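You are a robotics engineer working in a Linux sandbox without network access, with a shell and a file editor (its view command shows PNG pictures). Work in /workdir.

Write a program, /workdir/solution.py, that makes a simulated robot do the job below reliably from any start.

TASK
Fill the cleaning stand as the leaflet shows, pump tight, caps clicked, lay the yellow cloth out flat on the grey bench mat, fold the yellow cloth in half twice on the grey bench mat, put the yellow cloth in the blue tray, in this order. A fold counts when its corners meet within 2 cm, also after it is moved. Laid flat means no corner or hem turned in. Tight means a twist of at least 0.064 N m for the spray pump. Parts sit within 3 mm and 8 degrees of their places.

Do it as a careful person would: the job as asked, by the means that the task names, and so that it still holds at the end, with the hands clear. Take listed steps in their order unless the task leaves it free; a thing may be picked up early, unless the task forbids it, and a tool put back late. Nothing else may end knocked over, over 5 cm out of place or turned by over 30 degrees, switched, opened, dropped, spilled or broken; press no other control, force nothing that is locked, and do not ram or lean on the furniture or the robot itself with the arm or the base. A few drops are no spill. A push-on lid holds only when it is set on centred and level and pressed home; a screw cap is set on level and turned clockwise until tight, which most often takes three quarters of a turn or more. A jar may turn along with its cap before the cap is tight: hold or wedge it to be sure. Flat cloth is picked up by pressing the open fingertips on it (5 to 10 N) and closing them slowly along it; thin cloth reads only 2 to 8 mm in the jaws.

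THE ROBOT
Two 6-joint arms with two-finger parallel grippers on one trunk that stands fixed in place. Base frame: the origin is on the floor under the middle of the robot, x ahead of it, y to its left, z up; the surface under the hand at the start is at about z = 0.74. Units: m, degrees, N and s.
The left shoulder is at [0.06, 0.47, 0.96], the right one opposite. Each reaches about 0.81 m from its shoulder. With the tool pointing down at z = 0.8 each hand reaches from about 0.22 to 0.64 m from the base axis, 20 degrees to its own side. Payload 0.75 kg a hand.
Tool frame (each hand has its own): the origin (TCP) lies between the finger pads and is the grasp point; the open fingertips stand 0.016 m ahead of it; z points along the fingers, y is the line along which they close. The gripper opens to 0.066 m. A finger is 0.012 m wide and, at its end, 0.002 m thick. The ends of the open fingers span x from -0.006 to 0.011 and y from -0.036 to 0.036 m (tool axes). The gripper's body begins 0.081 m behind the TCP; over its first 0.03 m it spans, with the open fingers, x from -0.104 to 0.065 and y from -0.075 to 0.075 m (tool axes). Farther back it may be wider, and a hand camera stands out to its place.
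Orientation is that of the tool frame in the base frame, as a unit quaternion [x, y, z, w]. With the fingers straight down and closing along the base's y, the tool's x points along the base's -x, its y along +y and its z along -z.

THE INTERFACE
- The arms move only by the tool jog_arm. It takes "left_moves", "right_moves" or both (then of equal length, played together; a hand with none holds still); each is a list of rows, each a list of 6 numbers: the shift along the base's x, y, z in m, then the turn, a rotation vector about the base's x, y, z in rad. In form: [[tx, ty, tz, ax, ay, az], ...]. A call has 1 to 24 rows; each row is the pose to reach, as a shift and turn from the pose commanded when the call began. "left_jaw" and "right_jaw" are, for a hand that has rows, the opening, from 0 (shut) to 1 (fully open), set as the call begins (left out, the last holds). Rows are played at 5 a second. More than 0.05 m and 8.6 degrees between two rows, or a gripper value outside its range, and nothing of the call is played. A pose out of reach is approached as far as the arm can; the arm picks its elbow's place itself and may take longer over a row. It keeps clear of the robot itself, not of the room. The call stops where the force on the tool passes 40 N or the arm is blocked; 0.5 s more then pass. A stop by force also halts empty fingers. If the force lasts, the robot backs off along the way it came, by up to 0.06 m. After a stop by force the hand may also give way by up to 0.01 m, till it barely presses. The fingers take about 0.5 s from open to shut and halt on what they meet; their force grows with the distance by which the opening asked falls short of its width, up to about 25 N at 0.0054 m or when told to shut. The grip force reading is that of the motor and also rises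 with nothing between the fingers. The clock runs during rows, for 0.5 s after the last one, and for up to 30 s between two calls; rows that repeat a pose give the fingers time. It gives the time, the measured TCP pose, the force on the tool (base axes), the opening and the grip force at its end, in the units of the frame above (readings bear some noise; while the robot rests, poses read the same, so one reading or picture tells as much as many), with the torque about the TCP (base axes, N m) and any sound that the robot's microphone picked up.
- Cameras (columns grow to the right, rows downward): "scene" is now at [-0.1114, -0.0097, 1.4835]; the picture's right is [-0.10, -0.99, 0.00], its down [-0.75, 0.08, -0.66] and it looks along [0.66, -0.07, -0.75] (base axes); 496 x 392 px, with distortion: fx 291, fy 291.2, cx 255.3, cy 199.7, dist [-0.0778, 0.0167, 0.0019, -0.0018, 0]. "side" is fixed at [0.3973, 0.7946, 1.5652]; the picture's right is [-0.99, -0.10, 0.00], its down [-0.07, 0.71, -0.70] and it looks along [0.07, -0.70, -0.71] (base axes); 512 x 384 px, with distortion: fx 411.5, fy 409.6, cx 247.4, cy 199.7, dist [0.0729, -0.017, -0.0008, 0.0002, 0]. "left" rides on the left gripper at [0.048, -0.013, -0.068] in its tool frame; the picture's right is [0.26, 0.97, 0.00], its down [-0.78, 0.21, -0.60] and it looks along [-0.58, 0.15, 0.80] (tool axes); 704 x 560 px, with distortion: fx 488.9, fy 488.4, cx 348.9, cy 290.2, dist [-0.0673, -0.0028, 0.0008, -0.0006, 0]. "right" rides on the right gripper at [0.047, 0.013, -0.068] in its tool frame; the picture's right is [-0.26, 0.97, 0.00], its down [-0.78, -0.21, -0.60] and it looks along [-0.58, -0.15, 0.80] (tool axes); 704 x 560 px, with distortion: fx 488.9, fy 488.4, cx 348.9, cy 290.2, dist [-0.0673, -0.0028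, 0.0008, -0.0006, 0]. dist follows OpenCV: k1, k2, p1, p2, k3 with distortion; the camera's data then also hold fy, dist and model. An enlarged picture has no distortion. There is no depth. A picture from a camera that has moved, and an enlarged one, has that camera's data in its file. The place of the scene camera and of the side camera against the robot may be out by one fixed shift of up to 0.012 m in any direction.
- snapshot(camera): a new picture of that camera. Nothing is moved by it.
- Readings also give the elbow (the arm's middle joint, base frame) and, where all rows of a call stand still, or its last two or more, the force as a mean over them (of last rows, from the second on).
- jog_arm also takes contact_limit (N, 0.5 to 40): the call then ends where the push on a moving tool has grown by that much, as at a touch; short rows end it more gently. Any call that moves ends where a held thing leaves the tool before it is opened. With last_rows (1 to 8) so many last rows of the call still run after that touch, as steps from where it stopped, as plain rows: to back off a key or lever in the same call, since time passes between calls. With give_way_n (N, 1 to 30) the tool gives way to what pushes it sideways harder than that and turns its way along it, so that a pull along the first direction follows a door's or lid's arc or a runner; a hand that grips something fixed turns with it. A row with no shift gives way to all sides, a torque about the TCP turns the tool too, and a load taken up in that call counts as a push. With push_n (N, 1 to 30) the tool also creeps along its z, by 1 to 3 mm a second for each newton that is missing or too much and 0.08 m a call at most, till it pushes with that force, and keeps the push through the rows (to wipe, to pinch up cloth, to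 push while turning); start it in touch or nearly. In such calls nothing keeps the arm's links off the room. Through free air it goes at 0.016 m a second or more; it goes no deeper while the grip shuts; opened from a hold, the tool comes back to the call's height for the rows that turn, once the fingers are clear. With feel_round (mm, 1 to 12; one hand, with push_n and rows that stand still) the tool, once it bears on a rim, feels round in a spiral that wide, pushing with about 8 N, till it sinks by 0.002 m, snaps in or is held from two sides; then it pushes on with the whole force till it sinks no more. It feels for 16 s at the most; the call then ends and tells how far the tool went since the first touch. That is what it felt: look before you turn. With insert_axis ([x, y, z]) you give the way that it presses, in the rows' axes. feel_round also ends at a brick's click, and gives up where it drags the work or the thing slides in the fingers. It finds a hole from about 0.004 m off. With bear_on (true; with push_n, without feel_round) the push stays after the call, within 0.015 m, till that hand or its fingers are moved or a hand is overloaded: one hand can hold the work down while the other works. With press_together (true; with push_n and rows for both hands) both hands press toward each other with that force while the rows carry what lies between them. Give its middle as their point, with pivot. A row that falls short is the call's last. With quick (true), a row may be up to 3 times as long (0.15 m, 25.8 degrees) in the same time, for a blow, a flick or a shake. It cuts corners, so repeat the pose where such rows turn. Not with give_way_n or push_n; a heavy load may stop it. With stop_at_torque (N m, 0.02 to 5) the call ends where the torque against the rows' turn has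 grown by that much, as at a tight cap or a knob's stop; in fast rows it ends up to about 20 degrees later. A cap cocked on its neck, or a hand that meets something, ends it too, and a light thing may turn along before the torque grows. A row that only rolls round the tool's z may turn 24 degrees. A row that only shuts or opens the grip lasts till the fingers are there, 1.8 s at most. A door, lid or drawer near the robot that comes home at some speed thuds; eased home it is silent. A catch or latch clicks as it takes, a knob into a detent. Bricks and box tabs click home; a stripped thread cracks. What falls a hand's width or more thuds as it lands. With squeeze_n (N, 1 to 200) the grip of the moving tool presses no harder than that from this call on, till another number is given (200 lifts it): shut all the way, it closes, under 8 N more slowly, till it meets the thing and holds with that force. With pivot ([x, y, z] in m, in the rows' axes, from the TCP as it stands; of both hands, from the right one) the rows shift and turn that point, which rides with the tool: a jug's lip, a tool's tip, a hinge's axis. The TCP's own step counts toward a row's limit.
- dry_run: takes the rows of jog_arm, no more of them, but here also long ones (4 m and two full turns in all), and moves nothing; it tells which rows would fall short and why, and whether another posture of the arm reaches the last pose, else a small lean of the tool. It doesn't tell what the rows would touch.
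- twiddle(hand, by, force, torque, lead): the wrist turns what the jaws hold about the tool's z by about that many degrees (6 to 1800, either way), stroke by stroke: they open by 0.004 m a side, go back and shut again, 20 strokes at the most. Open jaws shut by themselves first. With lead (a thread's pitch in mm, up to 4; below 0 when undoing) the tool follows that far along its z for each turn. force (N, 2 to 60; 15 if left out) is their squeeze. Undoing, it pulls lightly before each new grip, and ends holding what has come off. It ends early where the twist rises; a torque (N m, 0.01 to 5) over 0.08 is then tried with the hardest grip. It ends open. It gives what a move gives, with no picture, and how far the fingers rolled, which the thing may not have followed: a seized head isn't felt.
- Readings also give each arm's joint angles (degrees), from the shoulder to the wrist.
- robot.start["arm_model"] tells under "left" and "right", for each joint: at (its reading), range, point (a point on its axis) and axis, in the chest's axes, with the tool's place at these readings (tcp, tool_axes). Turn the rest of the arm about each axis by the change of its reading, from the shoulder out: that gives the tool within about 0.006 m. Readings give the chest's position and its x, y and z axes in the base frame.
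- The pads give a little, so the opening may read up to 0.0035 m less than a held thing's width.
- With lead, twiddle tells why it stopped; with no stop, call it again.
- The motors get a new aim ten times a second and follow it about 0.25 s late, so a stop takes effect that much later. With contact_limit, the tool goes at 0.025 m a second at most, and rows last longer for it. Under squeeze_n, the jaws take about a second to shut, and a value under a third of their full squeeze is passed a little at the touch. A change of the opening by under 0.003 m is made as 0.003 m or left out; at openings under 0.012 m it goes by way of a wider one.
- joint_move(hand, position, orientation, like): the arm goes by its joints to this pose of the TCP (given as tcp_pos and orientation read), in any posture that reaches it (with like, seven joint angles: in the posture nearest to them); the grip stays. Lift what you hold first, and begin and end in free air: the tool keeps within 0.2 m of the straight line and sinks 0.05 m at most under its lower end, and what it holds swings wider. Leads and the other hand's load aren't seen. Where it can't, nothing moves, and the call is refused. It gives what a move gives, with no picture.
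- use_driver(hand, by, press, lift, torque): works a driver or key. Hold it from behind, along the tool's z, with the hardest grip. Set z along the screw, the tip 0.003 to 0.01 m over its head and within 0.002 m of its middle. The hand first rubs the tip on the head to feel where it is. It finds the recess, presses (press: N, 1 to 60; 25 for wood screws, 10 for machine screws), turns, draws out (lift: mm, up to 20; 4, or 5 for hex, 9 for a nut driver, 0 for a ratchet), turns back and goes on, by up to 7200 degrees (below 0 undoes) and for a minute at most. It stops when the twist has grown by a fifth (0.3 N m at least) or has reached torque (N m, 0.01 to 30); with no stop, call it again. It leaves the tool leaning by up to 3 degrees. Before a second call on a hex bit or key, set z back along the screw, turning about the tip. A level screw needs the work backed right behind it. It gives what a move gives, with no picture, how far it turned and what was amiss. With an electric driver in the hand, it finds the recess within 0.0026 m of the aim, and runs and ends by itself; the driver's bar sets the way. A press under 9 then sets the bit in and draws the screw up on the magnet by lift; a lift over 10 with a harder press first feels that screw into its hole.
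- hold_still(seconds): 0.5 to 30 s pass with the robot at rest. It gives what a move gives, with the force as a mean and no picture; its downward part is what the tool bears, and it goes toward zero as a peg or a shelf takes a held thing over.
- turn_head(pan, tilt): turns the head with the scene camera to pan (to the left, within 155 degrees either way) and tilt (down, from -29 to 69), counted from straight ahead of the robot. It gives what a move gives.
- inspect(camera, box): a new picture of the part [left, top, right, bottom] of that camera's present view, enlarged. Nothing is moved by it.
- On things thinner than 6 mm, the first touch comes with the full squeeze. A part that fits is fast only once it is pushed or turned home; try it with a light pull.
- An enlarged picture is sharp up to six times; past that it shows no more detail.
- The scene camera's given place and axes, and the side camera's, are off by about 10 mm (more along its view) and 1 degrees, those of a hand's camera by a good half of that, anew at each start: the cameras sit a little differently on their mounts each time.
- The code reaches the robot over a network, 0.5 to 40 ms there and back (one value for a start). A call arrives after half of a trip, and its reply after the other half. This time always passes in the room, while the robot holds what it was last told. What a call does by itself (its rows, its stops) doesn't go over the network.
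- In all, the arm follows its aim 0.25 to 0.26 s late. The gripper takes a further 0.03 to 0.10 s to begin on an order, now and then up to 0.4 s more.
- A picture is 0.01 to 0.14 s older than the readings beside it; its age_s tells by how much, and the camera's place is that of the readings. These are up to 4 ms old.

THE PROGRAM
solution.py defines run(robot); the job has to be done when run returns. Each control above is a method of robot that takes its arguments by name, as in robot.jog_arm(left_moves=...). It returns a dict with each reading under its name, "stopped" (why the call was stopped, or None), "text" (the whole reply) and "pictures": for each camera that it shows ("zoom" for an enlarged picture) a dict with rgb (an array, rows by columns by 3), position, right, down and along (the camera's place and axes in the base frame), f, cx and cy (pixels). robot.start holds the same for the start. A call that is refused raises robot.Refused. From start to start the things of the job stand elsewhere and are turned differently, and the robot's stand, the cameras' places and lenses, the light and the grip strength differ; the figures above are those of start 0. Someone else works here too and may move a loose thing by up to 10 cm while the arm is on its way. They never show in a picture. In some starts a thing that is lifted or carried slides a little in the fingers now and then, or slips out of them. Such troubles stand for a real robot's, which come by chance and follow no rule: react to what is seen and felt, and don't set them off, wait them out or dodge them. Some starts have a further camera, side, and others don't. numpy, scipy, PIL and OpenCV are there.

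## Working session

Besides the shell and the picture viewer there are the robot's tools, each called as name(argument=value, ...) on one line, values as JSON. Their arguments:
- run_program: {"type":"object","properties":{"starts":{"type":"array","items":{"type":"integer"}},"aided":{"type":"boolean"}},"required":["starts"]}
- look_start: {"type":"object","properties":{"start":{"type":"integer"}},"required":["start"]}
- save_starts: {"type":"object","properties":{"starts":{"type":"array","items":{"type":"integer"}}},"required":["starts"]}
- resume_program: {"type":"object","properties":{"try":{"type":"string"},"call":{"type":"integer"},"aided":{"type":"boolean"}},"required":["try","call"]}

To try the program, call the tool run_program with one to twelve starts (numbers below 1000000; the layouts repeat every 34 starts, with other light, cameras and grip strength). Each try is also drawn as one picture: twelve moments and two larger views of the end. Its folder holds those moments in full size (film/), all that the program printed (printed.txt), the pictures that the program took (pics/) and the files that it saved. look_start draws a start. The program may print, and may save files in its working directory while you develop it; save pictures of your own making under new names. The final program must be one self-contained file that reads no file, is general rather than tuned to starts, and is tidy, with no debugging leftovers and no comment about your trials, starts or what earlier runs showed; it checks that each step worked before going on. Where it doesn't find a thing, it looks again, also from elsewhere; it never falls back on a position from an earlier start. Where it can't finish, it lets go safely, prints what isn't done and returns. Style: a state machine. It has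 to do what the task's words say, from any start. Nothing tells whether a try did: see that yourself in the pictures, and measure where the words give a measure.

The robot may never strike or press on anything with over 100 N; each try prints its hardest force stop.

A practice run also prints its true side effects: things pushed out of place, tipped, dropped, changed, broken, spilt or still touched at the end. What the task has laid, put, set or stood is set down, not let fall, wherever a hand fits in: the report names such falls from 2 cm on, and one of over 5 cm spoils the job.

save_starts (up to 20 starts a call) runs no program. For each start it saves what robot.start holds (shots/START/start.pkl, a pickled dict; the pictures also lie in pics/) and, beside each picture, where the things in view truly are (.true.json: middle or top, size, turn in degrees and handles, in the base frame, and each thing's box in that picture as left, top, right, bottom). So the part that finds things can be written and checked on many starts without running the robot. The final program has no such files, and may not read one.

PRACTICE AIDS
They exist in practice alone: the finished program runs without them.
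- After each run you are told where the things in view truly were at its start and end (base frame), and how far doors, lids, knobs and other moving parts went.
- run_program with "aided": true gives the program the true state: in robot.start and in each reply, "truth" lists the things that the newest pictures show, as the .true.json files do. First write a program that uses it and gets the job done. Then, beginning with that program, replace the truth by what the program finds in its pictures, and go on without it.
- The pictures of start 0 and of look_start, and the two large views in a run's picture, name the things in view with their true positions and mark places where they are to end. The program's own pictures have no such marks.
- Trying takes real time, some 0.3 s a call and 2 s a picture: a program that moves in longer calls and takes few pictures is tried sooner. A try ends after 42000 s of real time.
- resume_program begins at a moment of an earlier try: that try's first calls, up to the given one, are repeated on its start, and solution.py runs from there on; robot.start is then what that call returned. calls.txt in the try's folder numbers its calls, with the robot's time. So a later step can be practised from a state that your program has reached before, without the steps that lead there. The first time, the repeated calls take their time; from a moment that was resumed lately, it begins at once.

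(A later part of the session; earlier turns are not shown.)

```bash
cd /workdir/dev; PYTHONPATH=.:$PYTHONPATH python3 /tmp/v6.py 043 036; cat t_vf.py
```

```text
207:565       z [ 4.  8. 17. 24.] along [ 0.  7.  9. -7.] lat [ 0.  3. -1. -4.] true 16.1 read 15.5 [14.  8. 20.]
207:603  tray z [ 7. 11. 21. 28.] along [ 0. 14. 13. -0.] lat [  0.   2.  -6. -10.] true 18.4 read 16.6 [12. 12. 14.]
229:745       z [ 3. 11. 21. 27.] along [  0.   0.  -1. -14.] lat [ 0. -2.  6.  2.] true 14.9 read 16.0 [15.  0. 21.]
229:783  tray z [ 7. 17. 24. 32.] along [  0.   8.  10. -11.] lat [ 0. -5. -2. -8.] true 21.6 read 18.6 [16.  8. 16.]
260:492       z [ 3.  6. 16. 36.] along [ 0.  6. 12. -8.] lat [0. 3. 5. 9.] true 20.4 read 26.0 [25. 12. 26.]
260:893       z [ 3.  7. 12. 25.] along [ 0.  9. 19.  5.] lat [0. 1. 5. 0.] true 19.2 read 18.5 [14. 18. 22.]
260:930  tray z [ 7. 11. 19. 28.] along [ 0. 13. 20.  7.] lat [ 0.  3.  5. -1.] true 20.1 read 19.0 [11. 18. 20.]
262:408       z [ 3.  8. 16. 24.] along [ 0.  6.  9. -7.] lat [ 0.  1. -0.  2.] true 16.3 read 16.0 [15.  9. 22.]
262:446  tray z [ 7. 12. 19. 34.] along [  0.   5.   4. -13.] lat [ 0.  1.  1. -0.] true 18.0 read 17.6 [16.  6. 18.]
262:570       z [ 3.  9. 13. 26.] along [ 0.  8. 22.  7.] lat [ 0.  3.  4. -3.] true 22.2 read 21.5 [14. 20. 21.]
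262:591       z [ 3.  8. 13. 23.] along [ 0.  7. 22.  9.] lat [ 0.  4.  3. -2.] true 22.1 read 22.0 [12. 21. 18.]
262:712       z [ 3.  8. 22. 25.] along [ 0.  8. 13.  0.] lat [ 0.  1.  2. -2.] true 13.3 read 14.0 [13. 13. 22.]
262:750  tray z [ 7. 12. 23. 28.] along [ 0. 15. 20.  8.] lat [ 0.  1. -1. -5.] true 20.2 read 19.8 [11. 18. 18.]
262:905       z [ 3.  8. 14. 28.] along [ 0.  7. 15.  2.] lat [ 0.  1. -1. -3.] true 15.1 read 15.6 [12. 14. 18.]
262:942  tray z [ 7. 13. 20. 31.] along [ 0. 11. 18.  5.] lat [ 0. -0. -1. -6.] true 18.1 read 18.8 [12. 17. 16.]
266:529       z [ 3.  8. 13. 27.] along [ 0.  6. 18.  2.] lat [ 0.  1.  7. 13.] true 19.6 read 20.0 [16. 18. 30.]
266:766       z [ 3.  8. 16. 28.] along [ 0. 11. 13.  1.] lat [0. 3. 6. 7.] true 13.9 read 13.0 [12. 12. 26.]
266:803  tray z [ 7. 11. 21. 30.] along [ 0. 14. 16.  6.] lat [ 0. -1.  1. -0.] true 16.1 read 16.0 [10. 15. 22.]
267:667       z [ 3.  6. 13. 25.] along [ 0.  4. 14.  0.] lat [  0. -10.  -9.  -5.] true 16.4 read 14.5 [14. 10. 20.]
267:704  tray z [ 7. 10. 17. 29.] along [ 0. 10. 19.  6.] lat [ 0. -5. -7. -6.] true 20.2 read 14.9 [12.  8. 16.]
270:382       z [ 3.  9. 17. 25.] along [ 0.  6. 10. -4.] lat [0. 6. 1. 3.] true 14.3 read 15.0 [14. 10. 24.]
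270:421  tray z [ 7. 12. 22. 33.] along [ 0.  9. 10. -7.] lat [ 0.  4.  1. -0.] true 17.0 read 17.0 [16. 10. 21.]
271:394       z [ 3.  8. 15. 21.] along [ 0.  6. 15. -2.] lat [ 0.  2.  0. -2.] true 17.0 read 18.0 [17. 15. 20.]
271:551       z [ 3.  8. 16. 28.] along [ 0.  7. 11.  0.] lat [ 0.  3. -1. -2.] true 11.2 read 13.0 [12. 11. 22.]
271:588  tray z [ 7. 13. 22. 32.] along [ 0. 15. 17.  6.] lat [ 0.  2. -2. -4.] true 17.3 read 16.6 [10. 16. 18.]
278:573       z [ 3.  9. 17. 27.] along [ 0.  6. 12. -1.] lat [0. 1. 2. 4.] true 13.2 read 15.0 [14. 12. 24.]
278:609  tray z [ 7. 15. 23. 32.] along [ 0. 14. 18.  6.] lat [0. 3. 5. 4.] true 18.7 read 17.0 [11. 16. 22.]
136:357       z [ 3.  9. 15. 27.] along [ 0.  6. 19.  4.] lat [ 0.  3.  5. -3.] true 19.6 read 19.0 [15. 18. 19.]
147:451       z [ 3.  8. 12. 29.] along [ 0.  5. 19.  5.] lat [ 0.  1. -2.  4.] true 19.0 read 19.5 [14. 18. 22.]
147:665       z [ 3. 10. 17. 27.] along [ 0. -3. 42. 19.] lat [ 0.  2. 36. 31.] true 56.6 read 42.1 [20. 40. 32.]
147:692  tray z [ 7.  7. 14. 21.] along [  0. -25.  28.  10.] lat [  0. -21. -45. -52.] true 58.0 read 29.5 [16.  0.  7.]
180:441       z [ 3. 12. 15. 25.] along [  0.   5. -23. -35.] lat [ 0. -2. -2.  6.] true 40.5 read 38.0 [37.  4. 26.]
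180:721       z [ 4. 13. 18. 24.] along [  0.   9. -18. -24.] lat [ 0.  6. -2. -2.] true 34.0 read 37.5 [36. 10. 21.]
180:748  tray z [ 7. 15. 22. 27.] along [  0.  20. -11. -14.] lat [0. 9. 4. 3.] true 33.8 read 38.5 [38. 22. 27.]
212:477       z [ 3.  8. 25. 26.] along [ 0.  2. 12. -9.] lat [ 0.  0.  3. -4.] true 22.1 read 23.0 [22. 14. 21.]
212:600       z [ 3.  6. 16. 27.] along [ 0.  8. 17.  1.] lat [0. 1. 2. 2.] true 17.1 read 18.0 [17. 17. 22.]
212:627  tray z [ 7. 11. 24. 35.] along [ 0. 13. 21.  4.] lat [ 0.  0.  4. -4.] true 21.1 read 19.6 [16. 18. 18.]
243:470       z [ 3.  7. 12. 25.] along [ 0.  6. 23.  5.] lat [ 0.  5.  4. -1.] true 23.3 read 24.0 [18. 23. 22.]
243:491       z [ 3.  7. 12. 20.] along [ 0.  6. 22.  7.] lat [ 0.  3.  2. -2.] true 22.0 read 24.0 [15. 23. 20.]
243:645       z [ 3.  8. 13. 32.] along [ 0.  8. 13. -4.] lat [ 0. 10. -3. -3.] true 17.7 read 22.0 [21. 14. 18.]
243:672  tray z [ 9. 13. 19. 34.] along [ 0.  9. 18.  1.] lat [ 0. 16. -0. -5.] true 22.4 read 18.2 [16. 16. 16.]
250:372       z [ 3.  8. 13. 29.] along [ 0.  4. 19.  4.] lat [0. 5. 2. 0.] true 19.0 read 19.5 [15. 18. 22.]
250:390       z [ 3.  8. 13. 27.] along [ 0.  3. 17.  2.] lat [ 0.  4. -0. -1.] true 17.0 read 17.5 [16. 16. 20.]
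250:417  tray z [ 7. 12. 15. 25.] along [   0. -117.   11.   -3.] lat [ 0. 83. -3. -9.] true 154.2 read 25.0 [12. 10.  8.]
250:437  tray z [ 7. 12. 16. 23.] along [   0. -111.   10.   -4.] lat [ 0. 86. -3. -7.] true 150.9 read 24.2 [14. 10. 10.]
250:590       z [ 3.  8. 16. 29.] along [ 0.  4. 12. -4.] lat [ 0.  1.  0. -1.] true 16.0 read 15.5 [14. 12. 20.]
250:616  tray z [ 7. 13. 24. 34.] along [ 0.  7. 12. -2.] lat [ 0. -0.  2. -4.] true 15.5 read 14.7 [14. 10. 18.]
86:531        z [ 3.  9. 13. 23.] along [  0.  -6.  19. -12.] lat [ 0.  3. 15.  8.] true 32.0 read 33.9 [32. 20. 31.]
"""verifier samples: cache of side views with truth"""
from t_ev import *
import os
def samples(runs):
    out=[]
    for run in runs:
        f='/tmp/vf_%s.pkl'%run
        if not os.path.exists(f):
            S=[]
            for d in sorted(glob.glob(f'/workdir/runs/{run}_start*')):
                E=events(d); R=None
                for k,e in enumerate(E):
                    if e['tag']=='judge': j=e
                    if e['tag']!='inspected' or not e['data'][1]: continue
                    R=R or Run(d.split('/')[-1]); new=len(e['data'])>5; n=e['n'] if new else int(e['data'][1]); v=masked(R,n)
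                    m=max(i for i in R.shots() if i<=j['n'] and R.L[i][1]['args']['camera']=='scene')
                    q=Outline(masked(R,m),4).quad(); C=e['C']; corner=q[length((q-C.mean(0))[:,:2]).argmin()]
                    S.append(dict(name='%s:%d'%(d.split('start')[-1],n),pic=dict(list(R.L[n][1]['pics'].values())[0],rgb=v.rgb),pose=(v.pose.p,v.pose.R),hidden=v.hidden,greys=v.greys,quad=q,corner=corner,C=C[np.argsort(C[:,2])]))
                    if new: S[-1].update(corner=e['data'][:3],way=e['data'][3:6],layers=int(e['data'][6]))
            pickle.dump(S,open(f,'wb'))
        for s in pickle.load(open(f,'rb')):
            s['view']=View(s['pic'],'right',None,Pose(*s['pose'])); s['view'].hidden=s['hidden']; s['view'].greys=s.get('greys',{}); out.append(s)
    return out
if __name__=='__main__':
    ims=[];lab=[]
    for s in samples(sys.argv[1:]):
        v,c=s['view'],s['corner']; d=unit(c-s['quad'].mean(0)); side,way=rot_z(-45*DEG)@d,rot_z(45*DEG)@d
        U,V=np.meshgrid(np.arange(-60,20,0.25),np.arange(50,-10,-0.25)); P=at_height(c,TABLE)+U[...,None]*way*MM+V[...,None]*UP*MM
        px=v.project(P.reshape(-1,3)).reshape(*U.shape,2).astype(np.float32); im=cv2.remap(bgr(v),px[...,0],px[...,1],cv2.INTER_LINEAR)
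        ims.append(im); lab.append('%s s%.0f'%(s['name'],spread(s['C']))); print(s['name'],((s['C']-s['C'][0])@np.array([way,side,UP]).T*1e3).ravel(),(v.pose.p-c)@np.array([way,side,UP]).T*1e3)
    cv2.imwrite('/tmp/m.png',mont(ims,4,360,lab))
```

View /tmp/m.png

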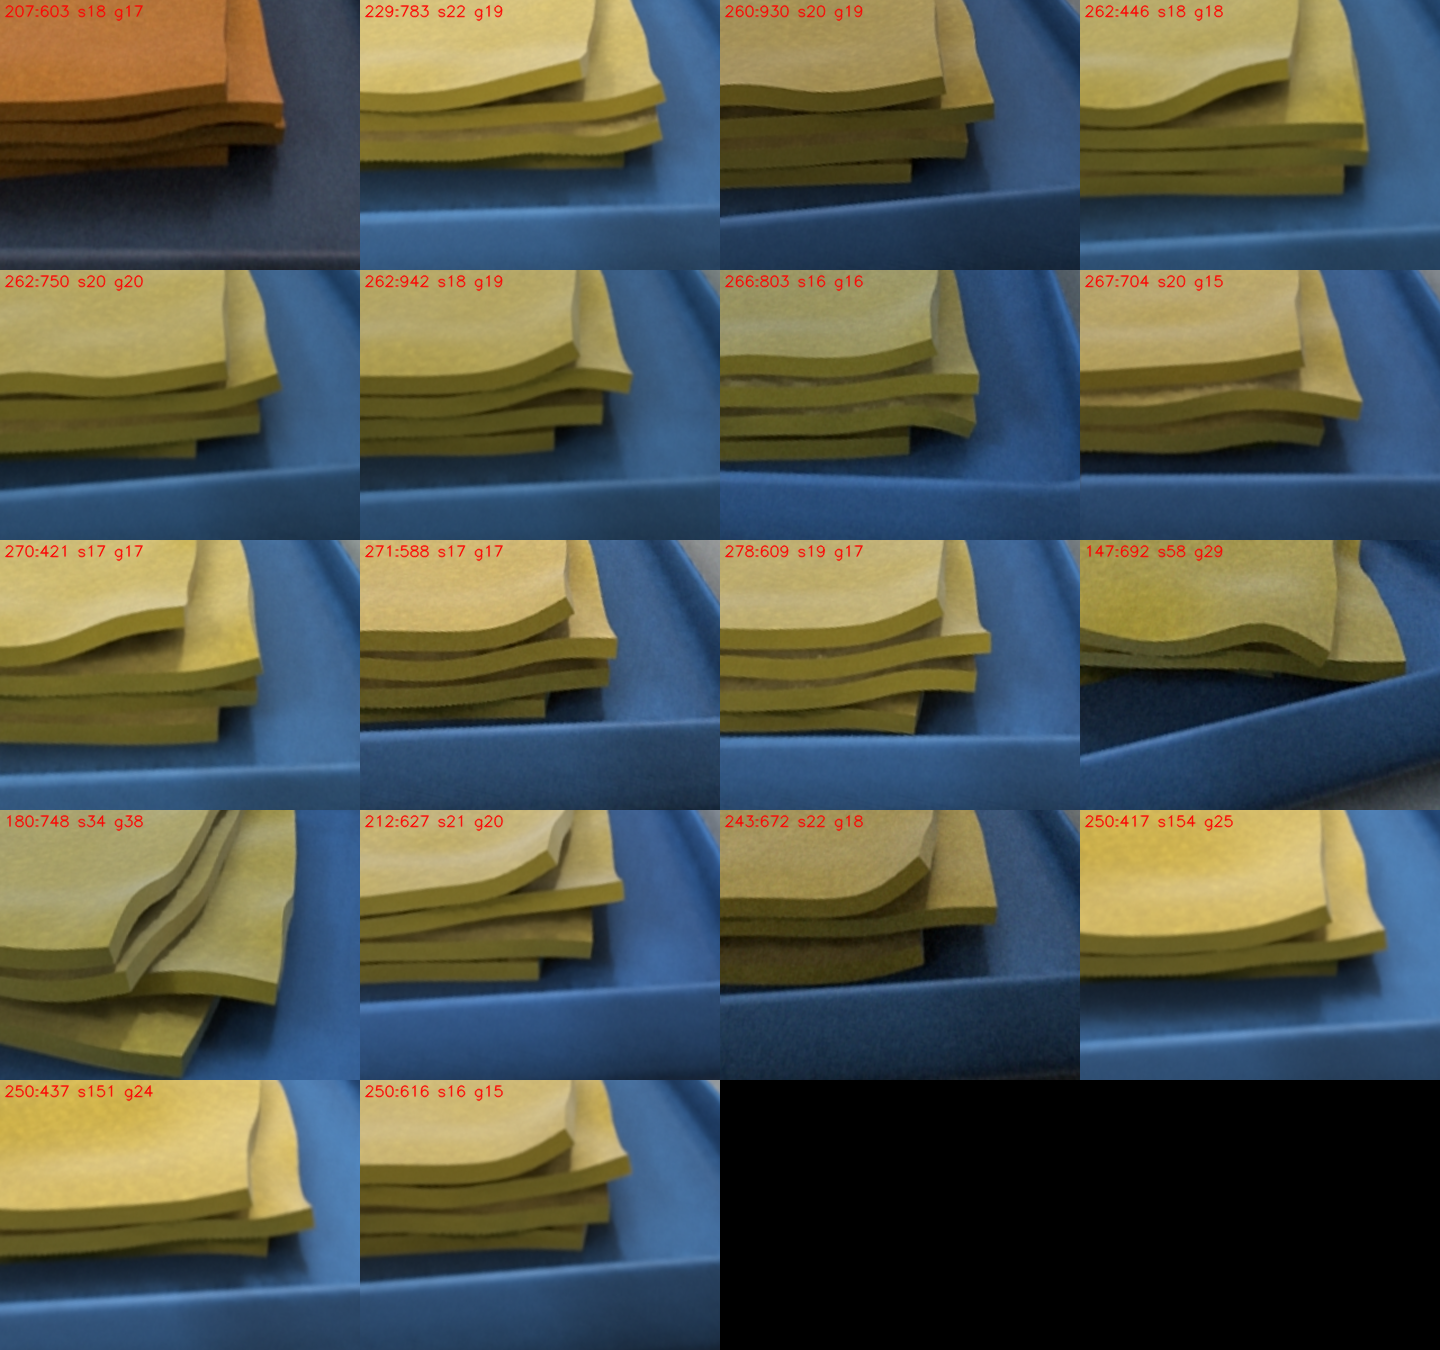

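```bash
cd /workdir/dev; cat tn.py; for s in 207 260 266 267 278 262 229 270 271; do echo "== $s"; grep -n "Trouble\|cut short\|BUG" ../runs/043_start$s/notes.txt | cut -c1-170; done
```

```text
"""notes of a run, one entry a line: nt.py RUN_start from to [pattern]"""
import sys,re
r,s=sys.argv[1].split('_'); a,b=int(sys.argv[2]),int(sys.argv[3]); pat=sys.argv[4] if len(sys.argv)>4 else ''
for l in open(f'/workdir/runs/{r}_start{s}/notes.txt').read().replace('\n ',' ').split('\n'):
    m=re.match(r'\[(\d+) ',l)
    if m and a<=int(m.group(1))<=b and re.search(pat,l) and not re.search('< .{0,12}stops so far',l): print(re.sub(' +',' ',l.replace('np.float64','').replace('array',''))[:190])
== 207
11:[31 48s] Trouble in mount: the move was stopped: stopped in row 6 (left hand): the held thing left the tool; the commanded pose is now the measured one.
17:[45 67s] Trouble in fetch: the spray bottle is not where it was.
268:[323 414s] Trouble in spread: the move was stopped: stopped in row 3 (right hand): the held thing left the tool; the commanded pose is now the measured one.
== 260
21:[41 57s] Trouble in fetch: the spray pump is not where it was.
106:[151 195s] Trouble in tighten: the stroke was cut short.
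== 266
201:[252 310s] Trouble in mount: the swab tube is not in its place.
217:[274 334s] Trouble in mount: the green cap does not sit right.
== 267
92:[124 157s] Trouble in tighten: the stroke was cut short.
123:[167 204s] Trouble in fetch: no grip on the blue cap is within reach.
127:[174 216s] Trouble in fetch: no grip on the blue cap is within reach.
131:[177 216s] Trouble in fetch: no grip on the blue cap is within reach.
192:[265 338s] Trouble in mount: the swab tube is not in its place.
241:[326 414s] Trouble in mount: the move was stopped: a pose was out of reach.
== 278
106:[143 177s] Trouble in tighten: the stroke was cut short.
262:[318 393s] Trouble in spread: the move was stopped: stopped in row 3 (left hand): the held thing left the tool; the commanded pose is now the measured one.
== 262
492:[583 768s] Trouble in unfold: the move was stopped: stopped in row 4 (right hand): the held thing left the tool; the commanded pose is now the measured one.
== 229
539:[629 937s] Trouble in spread: the cloth has slipped out of the fingers.
== 270
== 271
```

```bash
cd /workdir; cat parts/p75_stand.py
```

```text
# ---------------------------------------------------------------- filling the stand

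CLICK_FORCES = range(9, 76, 6)
COLLAR_GRIP, COLLAR_SQUEEZE = (0.0645, 0.014, 0.002), 16
STROKE_STEP, TURN_BETWEEN_LOOKS = 8 * DEG, 300 * DEG
THREAD_TURNS, BOTTLE_PLAY = 740 * DEG, 0.006
THREAD_TRAVEL = 0.0008, 0.007  # how far down the pump looks when its thread has caught, and when it is surely home
TIGHT_TWIST, STUCK_STROKES = 0.14, 2  # the twist as the wrist reads it, with its own friction
NUDGES = np.array([[0, 0, 0]] * 3 + [[1, 1, 0], [-1, -1, 0], [1, -1, 0], [-1, 1, 0]] * 2) * 1.3 * MM


class Fitter(Mover):
    """Picks the parts up and mounts them."""

    def __init__(self, bench):
        super().__init__(bench)
        self.hand, self.load, self.origin, self.sighted = "left", None, None, None
        self.wedge, self.turned, self.stuck = 8, 0.0, 0.0

    @property
    def arm(self):
        return self.cell.arms[self.hand]

    def use(self, hand):
        self.park(set(HANDS) - {hand})
        self.hand = hand

    def glide(self, *legs):
        """Go straight from pose to pose; each leg is a pose and the length of the rows that lead to it."""
        starts = [self.arm.pose] + [pose for pose, _ in legs]
        self.cell.follow({self.hand: [pose for start, (end, step) in zip(starts, legs)
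                                      for pose in straight(self.hand, start, end, step)]})

    def plan(self, name):
        """The next transfer of a part, and whether it leads to the part's seat."""
        start, end = self.bench.things[name].pose, Pose(self.bench.seat(name).p, np.eye(3))
        direct = self.planner.transfer(name, start, end, entry_of(name))
        if direct and direct.cost < 90 + 30 * self.planner.boldness:
            return direct, True
        relay = self.planner.relay(name, start, end, entry_of(name))
        if not direct and not relay:
            raise Trouble(f"no grip on the {name} is within reach")
        return (relay, False) if relay and (not direct or relay.cost < direct.cost) else (direct, True)

    def hover_over(self, grip, tool, gap):
        """Go near a part with open fingers, and look whether and exactly where it is; returns the tool pose to suit."""
        name = grip.name
        thing = self.bench.things[name]
        before = thing.pose
        self.travel({self.hand: tool * HOVER}, grip.opening(gap))
        views, others = [self.cell.view(self.hand)], self.bench.others(name)
        self.bench.glimpses = views
        found, seated = Thing(thing.shape, before), self.bench.is_by_seat(name)
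        edges = fit_edges(found, views, wobble(1.5 * MM, 1.5 * MM, 2 * DEG), others) if seated else home_in(found, views, others)
        if seated and edges < 0.55:
            found, edges = self.bench.on_seat(name, self.bench.seat(name), views)
        note("  hover", name, edges, before.offset_to(found.pose)[:3] * 1e3)
        if edges < (0.35 if seated else 0.52):
            self.bench.forget(name)
            raise Trouble(f"the {name} is not where it was")
        thing.pose = found.pose
        tool = (found.pose * before.inverse() * tool if is_lying(thing)
                else tool.shifted(found.point(grip.height) - before.world(UP * grip.height)))
        self.check_room(name, tool, -0.002)
        return tool

    def check_room(self, name, tool, least):
        base = [MOUNTS[name][0]] if MOUNTS[name][0] in PARTS else []
        if self.bench.arm_room(self.hand, tool, self.arm.width, [name] + base) < least:
            raise Trouble(f"the {name} needs another grip")

    def reach_round(self, grip, tool):
        """Bring the open fingers round a part."""
        self.glide((tool.toward(tool * HOVER, 0.25), 0.025), (tool, 0.008))
        note("  at", self.arm.pose.offset_to(tool)[:3] * 1e3)
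        if length(self.arm.pose.p - tool.p) > 0.007:
            raise Trouble(f"the fingers did not get round the {grip.name}")

    def close_on(self, grip, squeeze):
        opening, self.cell.heard, self.bench.glimpses = self.arm.width, "", []
        self.cell.grip({self.hand: 0}, 2, squeeze_n=squeeze)
        note("  width", self.arm.width * 1e3, grip.width * 1e3)
        if not 0.65 * grip.width < self.arm.width < grip.width + 0.004:
            self.let_go(opening)
            self.bench.glimpses = [self.cell.view(self.hand)]
            self.bench.forget(grip.name)
            raise Trouble(f"the fingers did not close on the {grip.name}")

    def pick(self, transfer):
        grip = transfer.grip
        self.use(transfer.hand)
        self.reach_round(grip, self.hover_over(grip, transfer.pick.tool, transfer.pick.gap))
        self.close_on(grip, grip.part.squeeze)
        part = self.bench.things.pop(grip.name)
        axis = self.arm.pose.R.T @ part.pose.R[:, 2] * [1, 0, 1]
        middle = self.arm.pose.local(part.point(grip.height)) * [1, 0, 1]
        grip.held = Pose(middle - unit(axis) * grip.height, turn_between(grip.held.R[:, 2], axis) @ grip.held.R)
        self.load, self.origin = grip, part.pose
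        self.glide((self.arm.pose.shifted(UP * 0.03), 0.012))
        self.check_hold()

    def has_lost_load(self):
        return self.arm.width < self.load.width * (0.78 if "left the tool" in self.cell.heard else 0.4)

    def check_hold(self):
        if self.has_lost_load():
            raise Trouble(f"the {self.load.name} has slipped out of the fingers")

    def carry(self, goal):
        self.travel({self.hand: goal}, load=self.load)
        self.check_hold()

    def let_go(self, width):
        """Open the fingers and draw them back."""
        self.cell.grip({self.hand: width}, squeeze_n=200)
        self.load = None
        clear = self.arm.pose * HOVER
        self.glide((self.arm.pose.toward(clear, 0.3), 0.01), (clear, 0.025))
        if not self.arm.anchored:
            self.cell.anchor(self.hand, clear)

    def set_down(self, tool, place):
        """Put the load down at a place on the bench, with the tool about at that pose."""
        def sight():
            self.refit_load([self.cell.view(self.hand)])
            return place

        grip, block = self.load, self.bench.things.get("block")
        if block and block.distance(place.p[None])[0] < 0:
            self.carry(tool.shifted(UP * 0.045))
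            self.insert(sight, block.shape.height - HOLE_FLOOR)
        else:
            self.carry(tool.shifted(UP * 0.028))
            self.glide((self.tool_for(sight()).shifted(-UP * 0.002), 0.007))
        self.let_go(grip.opening(0.012))
        self.bench.things[grip.name] = Thing(grip.part.shape, place)
        if home_in(self.bench.things[grip.name], [self.cell.view(self.hand)], self.bench.others(grip.name)) < 0.45:
            self.bench.forget(grip.name)
            raise Trouble(f"the {grip.name} did not stay where it was put")

    def put_back(self):
        """Put the load down where it was taken, or else on a free spot; if that has failed before, right below the hand."""
        grip, origin, self.origin = self.load, self.origin, None
        if self.has_lost_load():
            self.let_go(grip.opening(0.012))
            self.bench.glimpses = [self.cell.view(self.hand)]
            return
        for place in [origin] + self.planner.free_places(grip.name) if origin else []:
            stance = self.planner.stance(self.hand, grip, place, LEAVING_GAPS, 0.03)
            if stance.tool:
                return self.set_down(stance.tool, place)
        drop = (self.arm.pose * grip.held).world(grip.part.skin)[:, 2].min() - TABLE
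        path = straight(self.hand, self.arm.pose, self.arm.pose.shifted(-UP * drop), 0.007)
        self.cell.play({self.hand: self.arm.aims_along(path)}, contact_limit=20)
        self.let_go(grip.opening(0.012))

    def tool_for(self, place):
        """The tool pose, turned as little as may be, that holds the load's axis on that of the place."""
        held, tool = self.load.held, self.arm.pose
        R = turn_between(tool.R @ held.R[:, 2], place.R[:, 2]) @ tool.R
        return Pose(place.p - R @ held.p, R)

    def refit_load(self, views):
        """Find how the part sits in the fingers now."""
        grip, held, tool, others = self.load, self.load.held, self.arm.pose, self.bench.others()
        thing, pivot = Thing(grip.part.held_shape, tool * held), tool.R @ held.R[:, 2] * grip.height
        x, y, z = tool.R.T
        freedom = twists([x * 1.5 * MM, y * 0.5 * MM, z * 1.5 * MM], [y * 2.5 * DEG, x * 0.7 * DEG, z * 0.7 * DEG], pivot)
        edges = fit_edges(thing, views, freedom, others)
        if edges < 0.6:
            other = Thing(thing.shape, tool * held)
            for step in (2.0, 1.0):
                steps = np.arange(-6, 7)[:, None] * step
                take_best(other, views, grid_of(twists(steps * x * MM), twists(steps * z * MM),
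                                                twists(turns=steps * y * 2 * DEG, about=pivot)), others, step * MM)
            edges, thing = max((edges, thing), (fit_edges(other, views, freedom, others) - 0.03, other), key=lambda pair: pair[0])
        note("  in hand", edges, (tool.inverse() * thing.pose).p * 1e3 - held.p * 1e3,
             angle_between(thing.pose.R[:, 2], tool.R @ held.R[:, 2]) / DEG)
        if edges > 0.42:
            grip.held = tool.inverse() * thing.pose

    def range_load(self, hand_view, head_view):
        """The hand's camera tells poorly how far off the load's foot is; the head's camera may tell it better."""
        tool, others = self.arm.pose, self.bench.others()
        first, second = (Thing(self.load.part.held_shape, tool * self.load.held) for _ in range(2))
        ray = unit(first.pose.p - hand_view.pose.p)
        side = unit(np.cross(ray, first.pose.p - head_view.pose.p))
        steps = np.arange(-5, 6)[:, None] * MM
        take_best(second, [head_view], grid_of(twists(steps * 0.8 * ray), twists(steps * 0.5 * side)), others)
        shares = [fit_edges(thing, [head_view], twists([ray * slack, side * slack / 2]), others, (1.2, 0.9))
                  for thing, slack in ((first, 0.1 * MM), (second, 1.5 * MM))]
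        note("  ranged", np.round(shares, 2), (second.pose.p - first.pose.p) * 1e3)
        if shares[1] > max(0.55, shares[0] + 0.12):
            self.load.held = tool.inverse() * second.pose

    def sight_seat(self):
        """Look at the held part and its seat together; returns the seat as the hand's camera has it."""
        bench, name = self.bench, self.load.name
        base_name = MOUNTS[name][0]
        base = bench.things[base_name]
        rim = seat_of(name, base).p + UP * entry_of(name)
        views = [self.cell.view(self.hand), self.cell.view("scene", rim + UP * 0.02, 0.07)]
        others = bench.others(base_name) + [Thing(PARTS[name].shape, self.arm.pose * self.load.held)]
        if base_name != "stand":
            fit_edges(base, views, wobble(0.7 * MM, 0.5 * MM, 1 * DEG), others)
        near = Thing(base.shape, base.pose)
        near_edges = fit_edges(near, views[:1], twists(np.diag([1.5, 1.5, 0.5]) * MM), others)
        far = Thing(base.shape, near.pose)
        far_edges = fit_edges(far, views[1:], twists(views[1].pose.R.T[:2] * 2 * MM), others)
        note("  sight", near_edges, far_edges, (near.pose.p - base.pose.p) * 1e3, (far.pose.p - near.pose.p) * 1e3)
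        if base_name == "stand" and max(near_edges, far_edges) < 0.4:
            raise Trouble("the stand is not where it was")
        if not self.sighted or min(near_edges, far_edges) > 0.6:
            self.sighted = seat_of(name, near), near.pose.p - far.pose.p
        seat, head_error = self.sighted
        views[1].pose = views[1].pose.shifted(head_error)
        self.refit_load(views)
        self.range_load(*views)
        return seat

    def insert(self, sight, entry):
        """Lower the load that deep into the seat that sight returns; where it lands on the rim, lift it and look again.

        A part that lands on the rim tips toward the hole and takes the hand along, which shows the way.
        """
        hint, caught = np.zeros(3), max(entry - 0.0075, 0.003)
        self.cell.heard, self.sighted = "", None
        for nudge in NUDGES:
            seat, width = sight(), self.arm.width
            goal = self.tool_for(Pose(seat.p + nudge + hint, np.eye(3)))
            self.check_room(self.load.name, goal, -0.005)
            self.glide((goal.shifted(UP * (entry + 0.006)), 0.008), (goal.shifted(UP * caught), 0.004))
            off = self.arm.pose.p - goal.p - UP * caught
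            note("  caught", off * 1e3)
            hint = unit(at_height(off, 0)) * 1.0 * MM if length(off[:2]) > 2 * MM else hint / 2
            if off[2] < 1.3 * MM and (length(off[:2]) < 2.8 * MM or off[2] < -2 * MM):
                self.glide((goal.shifted(-UP * 0.0015), 0.005))
                note("  in", goal.offset_to(self.arm.pose)[:3] * 1e3, (self.arm.width - width) * 1e3)
                if self.arm.pose.p[2] < goal.p[2] + 0.006 and self.arm.width > width - 0.002:
                    return seat
            self.glide((goal.shifted(UP * (entry + 0.017)), 0.008))
            self.check_hold()
        raise Trouble(f"the {self.load.name} does not go into its place")

    def press_home(self, name):
        """Press on the cap with the shut fingertips, harder and harder, till it clicks; returns whether it did."""
        cap, R = self.bench.things[name], self.arm.pose.R
        tips = np.concatenate(finger_pieces(0)[:2]) @ R.T
        weights = np.exp((tips[:, 2].min() - tips[:, 2]) / (0.7 * MM))
        touch = Pose(cap.point(cap.shape.height) - weights @ tips / weights.sum(), R)
        self.travel({self.hand: touch.shifted(UP * 0.025)}, 0)
        self.cell.heard = ""
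        self.glide((touch.shifted(UP * 0.008), 0.008), (touch.shifted(-UP * 0.001), 0.003))
        rest = self.arm.aim
        for force in CLICK_FORCES:
            if "snap" not in self.cell.heard and self.arm.anchored and self.arm.force[2] < 33:
                self.cell.play({self.hand: [rest + self.arm.pushing(-UP * force)] * 2})
                note("  press", force, (self.arm.pose.p - touch.p) * 1e3, self.arm.force)
        self.glide((self.arm.pose.shifted(UP * 0.02), 0.008))
        self.let_go(0.04)
        return "snap" in self.cell.heard

    def check_mount(self, name, seat):
        """Look whether the part sits in its place; if it leans or stands proud there, note how."""
        thing, edges = self.bench.on_seat(name, seat, [self.cell.view(self.hand)])
        note("  mounted", name, edges, (thing.pose.p - seat.p) * 1e3, angle_between(thing.pose.R[:, 2], UP) / DEG)
        if edges < 0.4:
            self.bench.forget(name)
            raise Trouble(f"the {name} is not in its place")
        self.bench.things[name] = thing
        if not sits_right(name, thing, seat):
            self.bench.mounted.discard(name)
            raise Trouble(f"the {name} does not sit right")
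        if name in HOLES:
            thing.pose.p[2] = seat.p[2]
        self.bench.mounted.add(name)

    def screwing_stroke(self, grip):
        """The longest clockwise run of tool poses over the pump's collar that is clear; they lean where the arm falls short."""
        collar, runs = self.bench.things["spray pump"].point(grip.height), []
        for lean in range(0, 11, 2):
            leaning = turn(np.cross(UP, unit(at_height(SHOULDER["left"] - collar, 0))) * lean * DEG)
            tools = [Pose(collar, leaning @ rot_z(-yaw)) * UNTURNED.shifted(-UP * grip.height) * grip.held.inverse()
                     for yaw in np.arange(0, 2 * np.pi, STROKE_STEP)]
            clear = [all(within_reach("left", pose, bend * DEG)
                         and self.bench.arm_room("left", pose, grip.opening(0.014), ["spray pump", "spray bottle"]) > 0.003
                         for pose, bend in ((tool, 24), (tool * HOVER, 14))) for tool in tools]
            for fits, run in itertools.groupby(zip(clear * 2, tools * 2), key=lambda pair: pair[0]):
                run = [tool for _, tool in run]
                if fits and len(run) > 7:
                    runs.append((len(run) - 5 * lean, run))
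        if not runs:
            raise Trouble("the hand has no room to turn the pump")
        return max(runs, key=lambda run: run[0])[1]

    def wedging(self, q, collar):
        """How the joints have to be led aside at these angles, for one finger to jam the bottle in its hole.

        The shoulder and the elbow take no part: their friction holds them, and it would swamp the force reading.
        """
        tool, slopes = self.cell.calibration.tool_pose(self.hand, q), jacobian(self.hand, q)[:3]
        side, drift = unit(at_height(tool.R[:, 1], 0)), tool.world(collar) - self.arm.pose.world(collar)
        lead = COMPLIANCE * (self.wedge * side @ slopes) * [1, 0, 0, 1, 1, 0]
        lead[3:5] += np.linalg.lstsq(slopes[:2, 3:5], (side * BOTTLE_PLAY - drift)[:2], rcond=None)[0]
        return lead

    def twist(self, grip, count):
        """Turn the held pump by the wrist, by that many steps or till it sticks; returns how many it made.

        To start the thread, the pump is pressed down, and at first not wedged.
        """
        arm, starting, done, stiff, free = self.arm, not self.turned, 0, 0, False
        rest = arm.aims_along([arm.pose.shifted(-UP * 0.002)])[0] + arm.pushing(-UP * 4) if starting else arm.resting()
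        rolls = np.outer(np.arange(count), np.eye(6)[5]) * STROKE_STEP
        aims = [rest + roll + self.wedging(arm.q + roll, grip.held.world(UP * grip.height)) * (ramp(k, 6, 12) if starting else 1)
                for k, roll in enumerate(rolls)]
        while done < count and stiff < 2:
            rows = aims[done:done + (2 if stiff else 3 if self.stuck else 5)]
            stopped = self.cell.play({self.hand: rows})
            done, self.turned = done + len(rows), self.turned + len(rows) * STROKE_STEP
            if stopped or arm.width < 0.018:
                self.wedge *= 0.85 if stopped and "force" in stopped else 1
                self.shake_off()
                raise Trouble("the stroke was cut short")
            twist = -arm.torque @ forward(self.hand, arm.q).R[:, 2]
            note("  twisted", done, "%.2f" % twist, (arm.pose.p - self.bench.things["spray pump"].point(0.0785)) * 1e3, arm.force, arm.width)
            probe("twist")
            stiff = stiff + 1 if twist > TIGHT_TWIST else 0
            free = free or done > 3 and not stiff
        self.stuck = np.clip(self.stuck + (stiff == 2) - 0.5 * free, 0, STUCK_STROKES - (self.turned < THREAD_TURNS))
        self.cell.play({self.hand: [rest + rolls[done - 1]]})
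        return done

    def shake_off(self):
        """Open the fingers as wide as there is room, for the collar may cling to a fingertip."""
        roomy = [width for width in (0.044, 0.048, 0.054)
                 if self.bench.arm_room(self.hand, self.arm.pose, width, ["spray pump", "spray bottle"]) > 0.001]
        self.cell.grip({self.hand: max(roomy, default=0.04)}, 2, squeeze_n=200)

    def tighten(self):
        """Screw the pump on till stroke after stroke sticks, or it is time to look at it; returns whether they did.

        A stroke that sticks only after some way counts half: the pump may just have come home, or the bottle has turned along.
        """
        self.use("left")
        grip = Grip("spray pump", 0, *COLLAR_GRIP)
        tools = self.screwing_stroke(grip)
        first = self.hover_over(grip, tools[0], 0.014)
        tools, before = [tool.shifted(first.p - tools[0].p) for tool in tools], self.turned
        while True:
            self.reach_round(grip, tools[0])
            self.close_on(grip, COLLAR_SQUEEZE)
            done = self.twist(grip, len(tools))
            self.shake_off()
            if self.stuck >= STUCK_STROKES or self.turned - before > TURN_BETWEEN_LOOKS * (1 + self.stuck):
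                self.let_go(grip.opening(0.014))
                return self.stuck >= STUCK_STROKES
            self.cell.grip({self.hand: grip.opening(0.014)})
            self.cell.follow({self.hand: [tool.toward(tool * HOVER, 0.2) for tool in tools[done - 1::-1]]})

    def screwed_share(self):
        """How much of the thread the pump has gone down by its looks; turns that do not show so are not counted."""
        seat = self.bench.seat("spray pump")
        self.check_mount("spray pump", seat)
        share = ramp(seat.p[2] - self.bench.things["spray pump"].pose.p[2], *THREAD_TRAVEL)
        self.turned = min(self.turned, THREAD_TURNS * share)
        return share
```

```bash
cd /workdir/dev; python3 tn.py 043_266 225 300 'STATE|Trouble|mounted|TRUE|caught|  in |hover|width|in hand' | cut -c1-170; echo; python3 tn.py 043_267 150 345 'STATE|Trouble|mounted|TRUE [a-z]+ (cap|tube|brush|blower)|caught|  in |hover' | cut -c1-150
```

```text
[226 278s] hover dust brush 0.8731343283582089 [-1.04 0.68 -0.15]
[228 281s] width 12.9 13.4
[229 282s] STATE mount dust brush
[232 287s] in hand 0.9224137931034483 [-1.71 0.29 -1.38] 0.83117931311848
[233 289s] caught [ 0.1 -0.23 -2.63]
[234 290s] in [0.82 0.12 0.34] 0.0
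[238 292s] mounted dust brush 0.8983050847457628 [-0.19 -0.07 1.12] 0.08087439149895181
[238 292s] TRUE dust brush ([0.549, 0.209, 0.8], 0, -137.0, [0.745, 0.855]) None
[238 292s] STATE choose dust brush
[238 292s] STATE fetch swab tube
[240 297s] hover swab tube 0.7471910112359551 [ 0.7 -0.19 -0.93]
[242 301s] width 23.0 24.4
[243 302s] STATE mount swab tube
[246 304s] in hand 0.7708333333333334 [-0.72 0.06 -0.7 ] 0.6252350534228401
[247 306s] caught [-0.51 -0.02 -2.44]
[248 308s] in [-0.33 0.01 -0.89] 0.0
[252 310s] mounted swab tube 0.0 [-0.47 1.16 -0.15] 0.7291134715057521
[252 310s] Trouble in mount: the swab tube is not in its place.
[252 310s] STATE recover swab tube
[260 317s] STATE choose swab tube
[260 317s] STATE fetch green cap
[262 320s] hover green cap 0.937984496124031 [0.54 0.15 0.21]
[264 323s] width 24.400000000000002 25.2
[265 324s] STATE mount green cap
[268 329s] in hand 0.6842105263157895 [-0.97 -0.15 -0.05] 1.3288324599507597
[269 331s] caught [ 0.29 -0.59 -0.01]
[270 332s] in [ 1.25 -1.19 3.01] 0.0
[274 334s] mounted green cap 0.6865079365079365 [-0. -0.37 6.15] 0.605653110523499
[274 334s] Trouble in mount: the green cap does not sit right.
[274 334s] STATE recover green cap
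[281 341s] STATE choose green cap
[281 341s] STATE fetch green cap
[283 345s] hover green cap 0.8682170542635659 [ 0.11 -0.66 -0.55]
[285 348s] width 24.9 25.2
[286 350s] STATE mount green cap
[289 351s] in hand 0.8403361344537815 [-0.79 -0.09 2.07] 0.29286018100548805
[290 353s] caught [-0.24 0.66 -0.47]
[291 354s] in [ 1.44 -0.09 2.46] 0.0
[295 356s] mounted green cap 0.7658730158730159 [-0.52 0.27 2.63] 1.3412502166123736
[295 356s] TRUE green cap ([0.549, 0.173, 0.82], 0, -80.0, [0.812, 0.828]) ([0.549, 0.173, 0.783], 0, 53.0, [0.745, 0.82])
[295 356s] STATE choose green cap
[295 356s] STATE click green cap

[167 204s] mounted spray pump 0.9072164948453608 [-0.42 0.54 -6.08] 0.22658169616913312
[167 204s] STATE choose spray pump
[167 204s] STATE fetch blue cap
[167 204s] Trouble in fetch: no grip on the blue cap is within reach.
[167 204s] STATE recover blue cap
[174 216s] STATE choose blue cap
[174 216s] STATE fetch blue cap
[174 216s] Trouble in fetch: no grip on the blue cap is within reach.
[174 216s] STATE recover blue cap
[177 216s] STATE choose blue cap
[177 216s] STATE fetch blue cap
[177 216s] Trouble in fetch: no grip on the blue cap is within reach.
[177 216s] STATE recover blue cap
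[180 216s] STATE choose blue cap
[180 216s] STATE fetch blue cap
[180 216s] STATE search blue cap
[200 245s] STATE choose blue cap
[200 245s] STATE fetch blue cap
[202 251s] hover blue cap 0.9180327868852459 [ 0.4 -1.05 -0.4 ]
[205 255s] STATE mount blue cap
[208 258s] in hand 0.89 [-0.9 0.02 -1.24] 0.10095873389894612
[209 260s] caught [ 1.35 1.41 -2.04]
[210 261s] in [ 1.83 -0.22 1.86] 0.0
[214 263s] mounted blue cap 0.8423423423423423 [-0.22 0.39 2.31] 0.3831322550112045
[214 263s] TRUE blue cap ([0.549, 0.157, 0.842], 0, 58.0, [0.831, 0.853]) ([0.549, 0.157, 0.803], 0, -168.0, [0.759, 0.847])
[214 263s] STATE choose blue cap
[214 263s] STATE click blue cap
[223 272s] mounted blue cap 0.9260869565217391 [-0.16 -0.03 -0.21] 0.20741642039337319
[223 272s] TRUE blue cap ([0.549, 0.157, 0.841], 0, 58.0, [0.83, 0.852]) ([0.549, 0.157, 0.803], 0, -167.0, [0.759, 0.847])
[223 272s] STATE choose blue cap
[223 272s] STATE fetch dust brush
[225 275s] hover dust brush 0.9323308270676691 [-1.27 0.08 -0. ]
[228 279s] STATE mount dust brush
[231 282s] in hand 0.9338842975206612 [-2.4 -0.49 -0.47] 0.3522962185734481
[232 284s] caught [ 0.08 -0.17 -2.05]
[233 286s] in [ 0.66 -0.59 1.63] 0.0
[237 288s] mounted dust brush 0.8841201716738197 [-0.55 0.8 2.68] 0.6190291547625518
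[237 288s] TRUE dust brush ([0.549, 0.11, 0.8], 1, -138.0, [0.745, 0.855]) None
[237 288s] STATE choose dust brush
[237 288s] STATE fetch swab tube
[240 300s] hover swab tube 0.8087431693989071 [ 0.19 0.06 -0.87]
[245 308s] in hand 0.693069306930693 [-1.68 -0.23 0.04] 1.585804461233284
[249 313s] STATE choose swab tube
[249 313s] STATE fetch swab tube
[252 320s] hover swab tube 0.8764044943820225 [ 1.59 -0.8 -0.01]
[255 325s] STATE mount swab tube
[259 332s] in hand 0.5808080808080808 [ 0.99 0.15 -0.66] 0.045214536628179765
[260 334s] caught [-0.29 0.57 -2.26]
[261 336s] in [ 0.3 -0.17 0.58] 0.0
[265 338s] mounted swab tube 0.0 [ 1.3 -1.81 0.01] 0.39235393001241853
[265 338s] Trouble in mount: the swab tube is not in its place.
[265 338s] STATE recover swab tube
[273 346s] STATE choose swab tube
[273 346s] STATE fetch green cap
[275 350s] hover green cap 0.9076923076923077 [ 1.13 -1.24 0.69]
[278 354s] STATE mount green cap
[281 356s] in hand 0.7327586206896551 [ 0.73 -0.06 -1.47] 0.588957750672076
[282 358s] caught [-0.13 0.52 -0.19]
[283 359s] in [ 0.73 -0.53 2.57] 0.0
[287 362s] mounted green cap 0.7652173913043478 [-1.44 0.01 3.89] 0.7137208914840862
[287 362s] TRUE green cap ([0.549, 0.073, 0.82], 0, 51.0, [0.812, 0.828]) ([0.549, 0.073, 0.783], 0, -46.0, [0.745, 0.82])
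[287 362s] STATE choose green cap
[287 362s] STATE click green cap
[297 372s] mounted green cap 0.7044534412955465 [-0.66 -0.19 2.72] 0.1860177554980163
[297 372s] TRUE green cap ([0.549, 0.073, 0.819], 0, 51.0, [0.811, 0.827]) ([0.549, 0.073, 0.783], 0, -46.0, [0.745, 0.82])
[297 372s] STATE choose green cap
[297 372s] STATE fetch dust blower
[299 377s] hover dust blower 0.9470899470899471 [-0.18 -0.85 0.95]
[304 386s] in hand 0.8867924528301887 [-0.87 -0.84 -0.52] 0.6161105586064237
[308 390s] STATE choose dust blower
[308 390s] STATE fetch dust blower
[311 398s] hover dust blower 0.9393939393939394 [ 0.19 0.39 -2.16]
[314 402s] STATE mount dust blower
[317 406s] in hand 0.9194630872483222 [-0.29 -0.2 0.31] 0.7597734880671363
[318 408s] caught [0.89 0.28 1.48]
[321 409s] in hand 0.8656716417910447 [-4.95 0.17 -1.37] 5.061576945804305
[322 412s] caught [ 4.47 0.5 24.3 ]
[325 412s] in hand 0.9155844155844156 [0.68 0.38 0.73] 0.18155687769765771
[326 414s] Trouble in mount: the move was stopped: a pose was out of reach.
[326 414s] STATE recover dust blower
[329 418s] in hand 0.8598130841121495 [-3.68 -0.14 0.07] 4.830123378852477
[339 429s] STATE choose dust blower
[339 429s] STATE fetch dust blower
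[341 434s] hover dust blower 0.9326424870466321 [ 0.39 0.91 -0.3 ]
[344 439s] STATE mount dust blower
```

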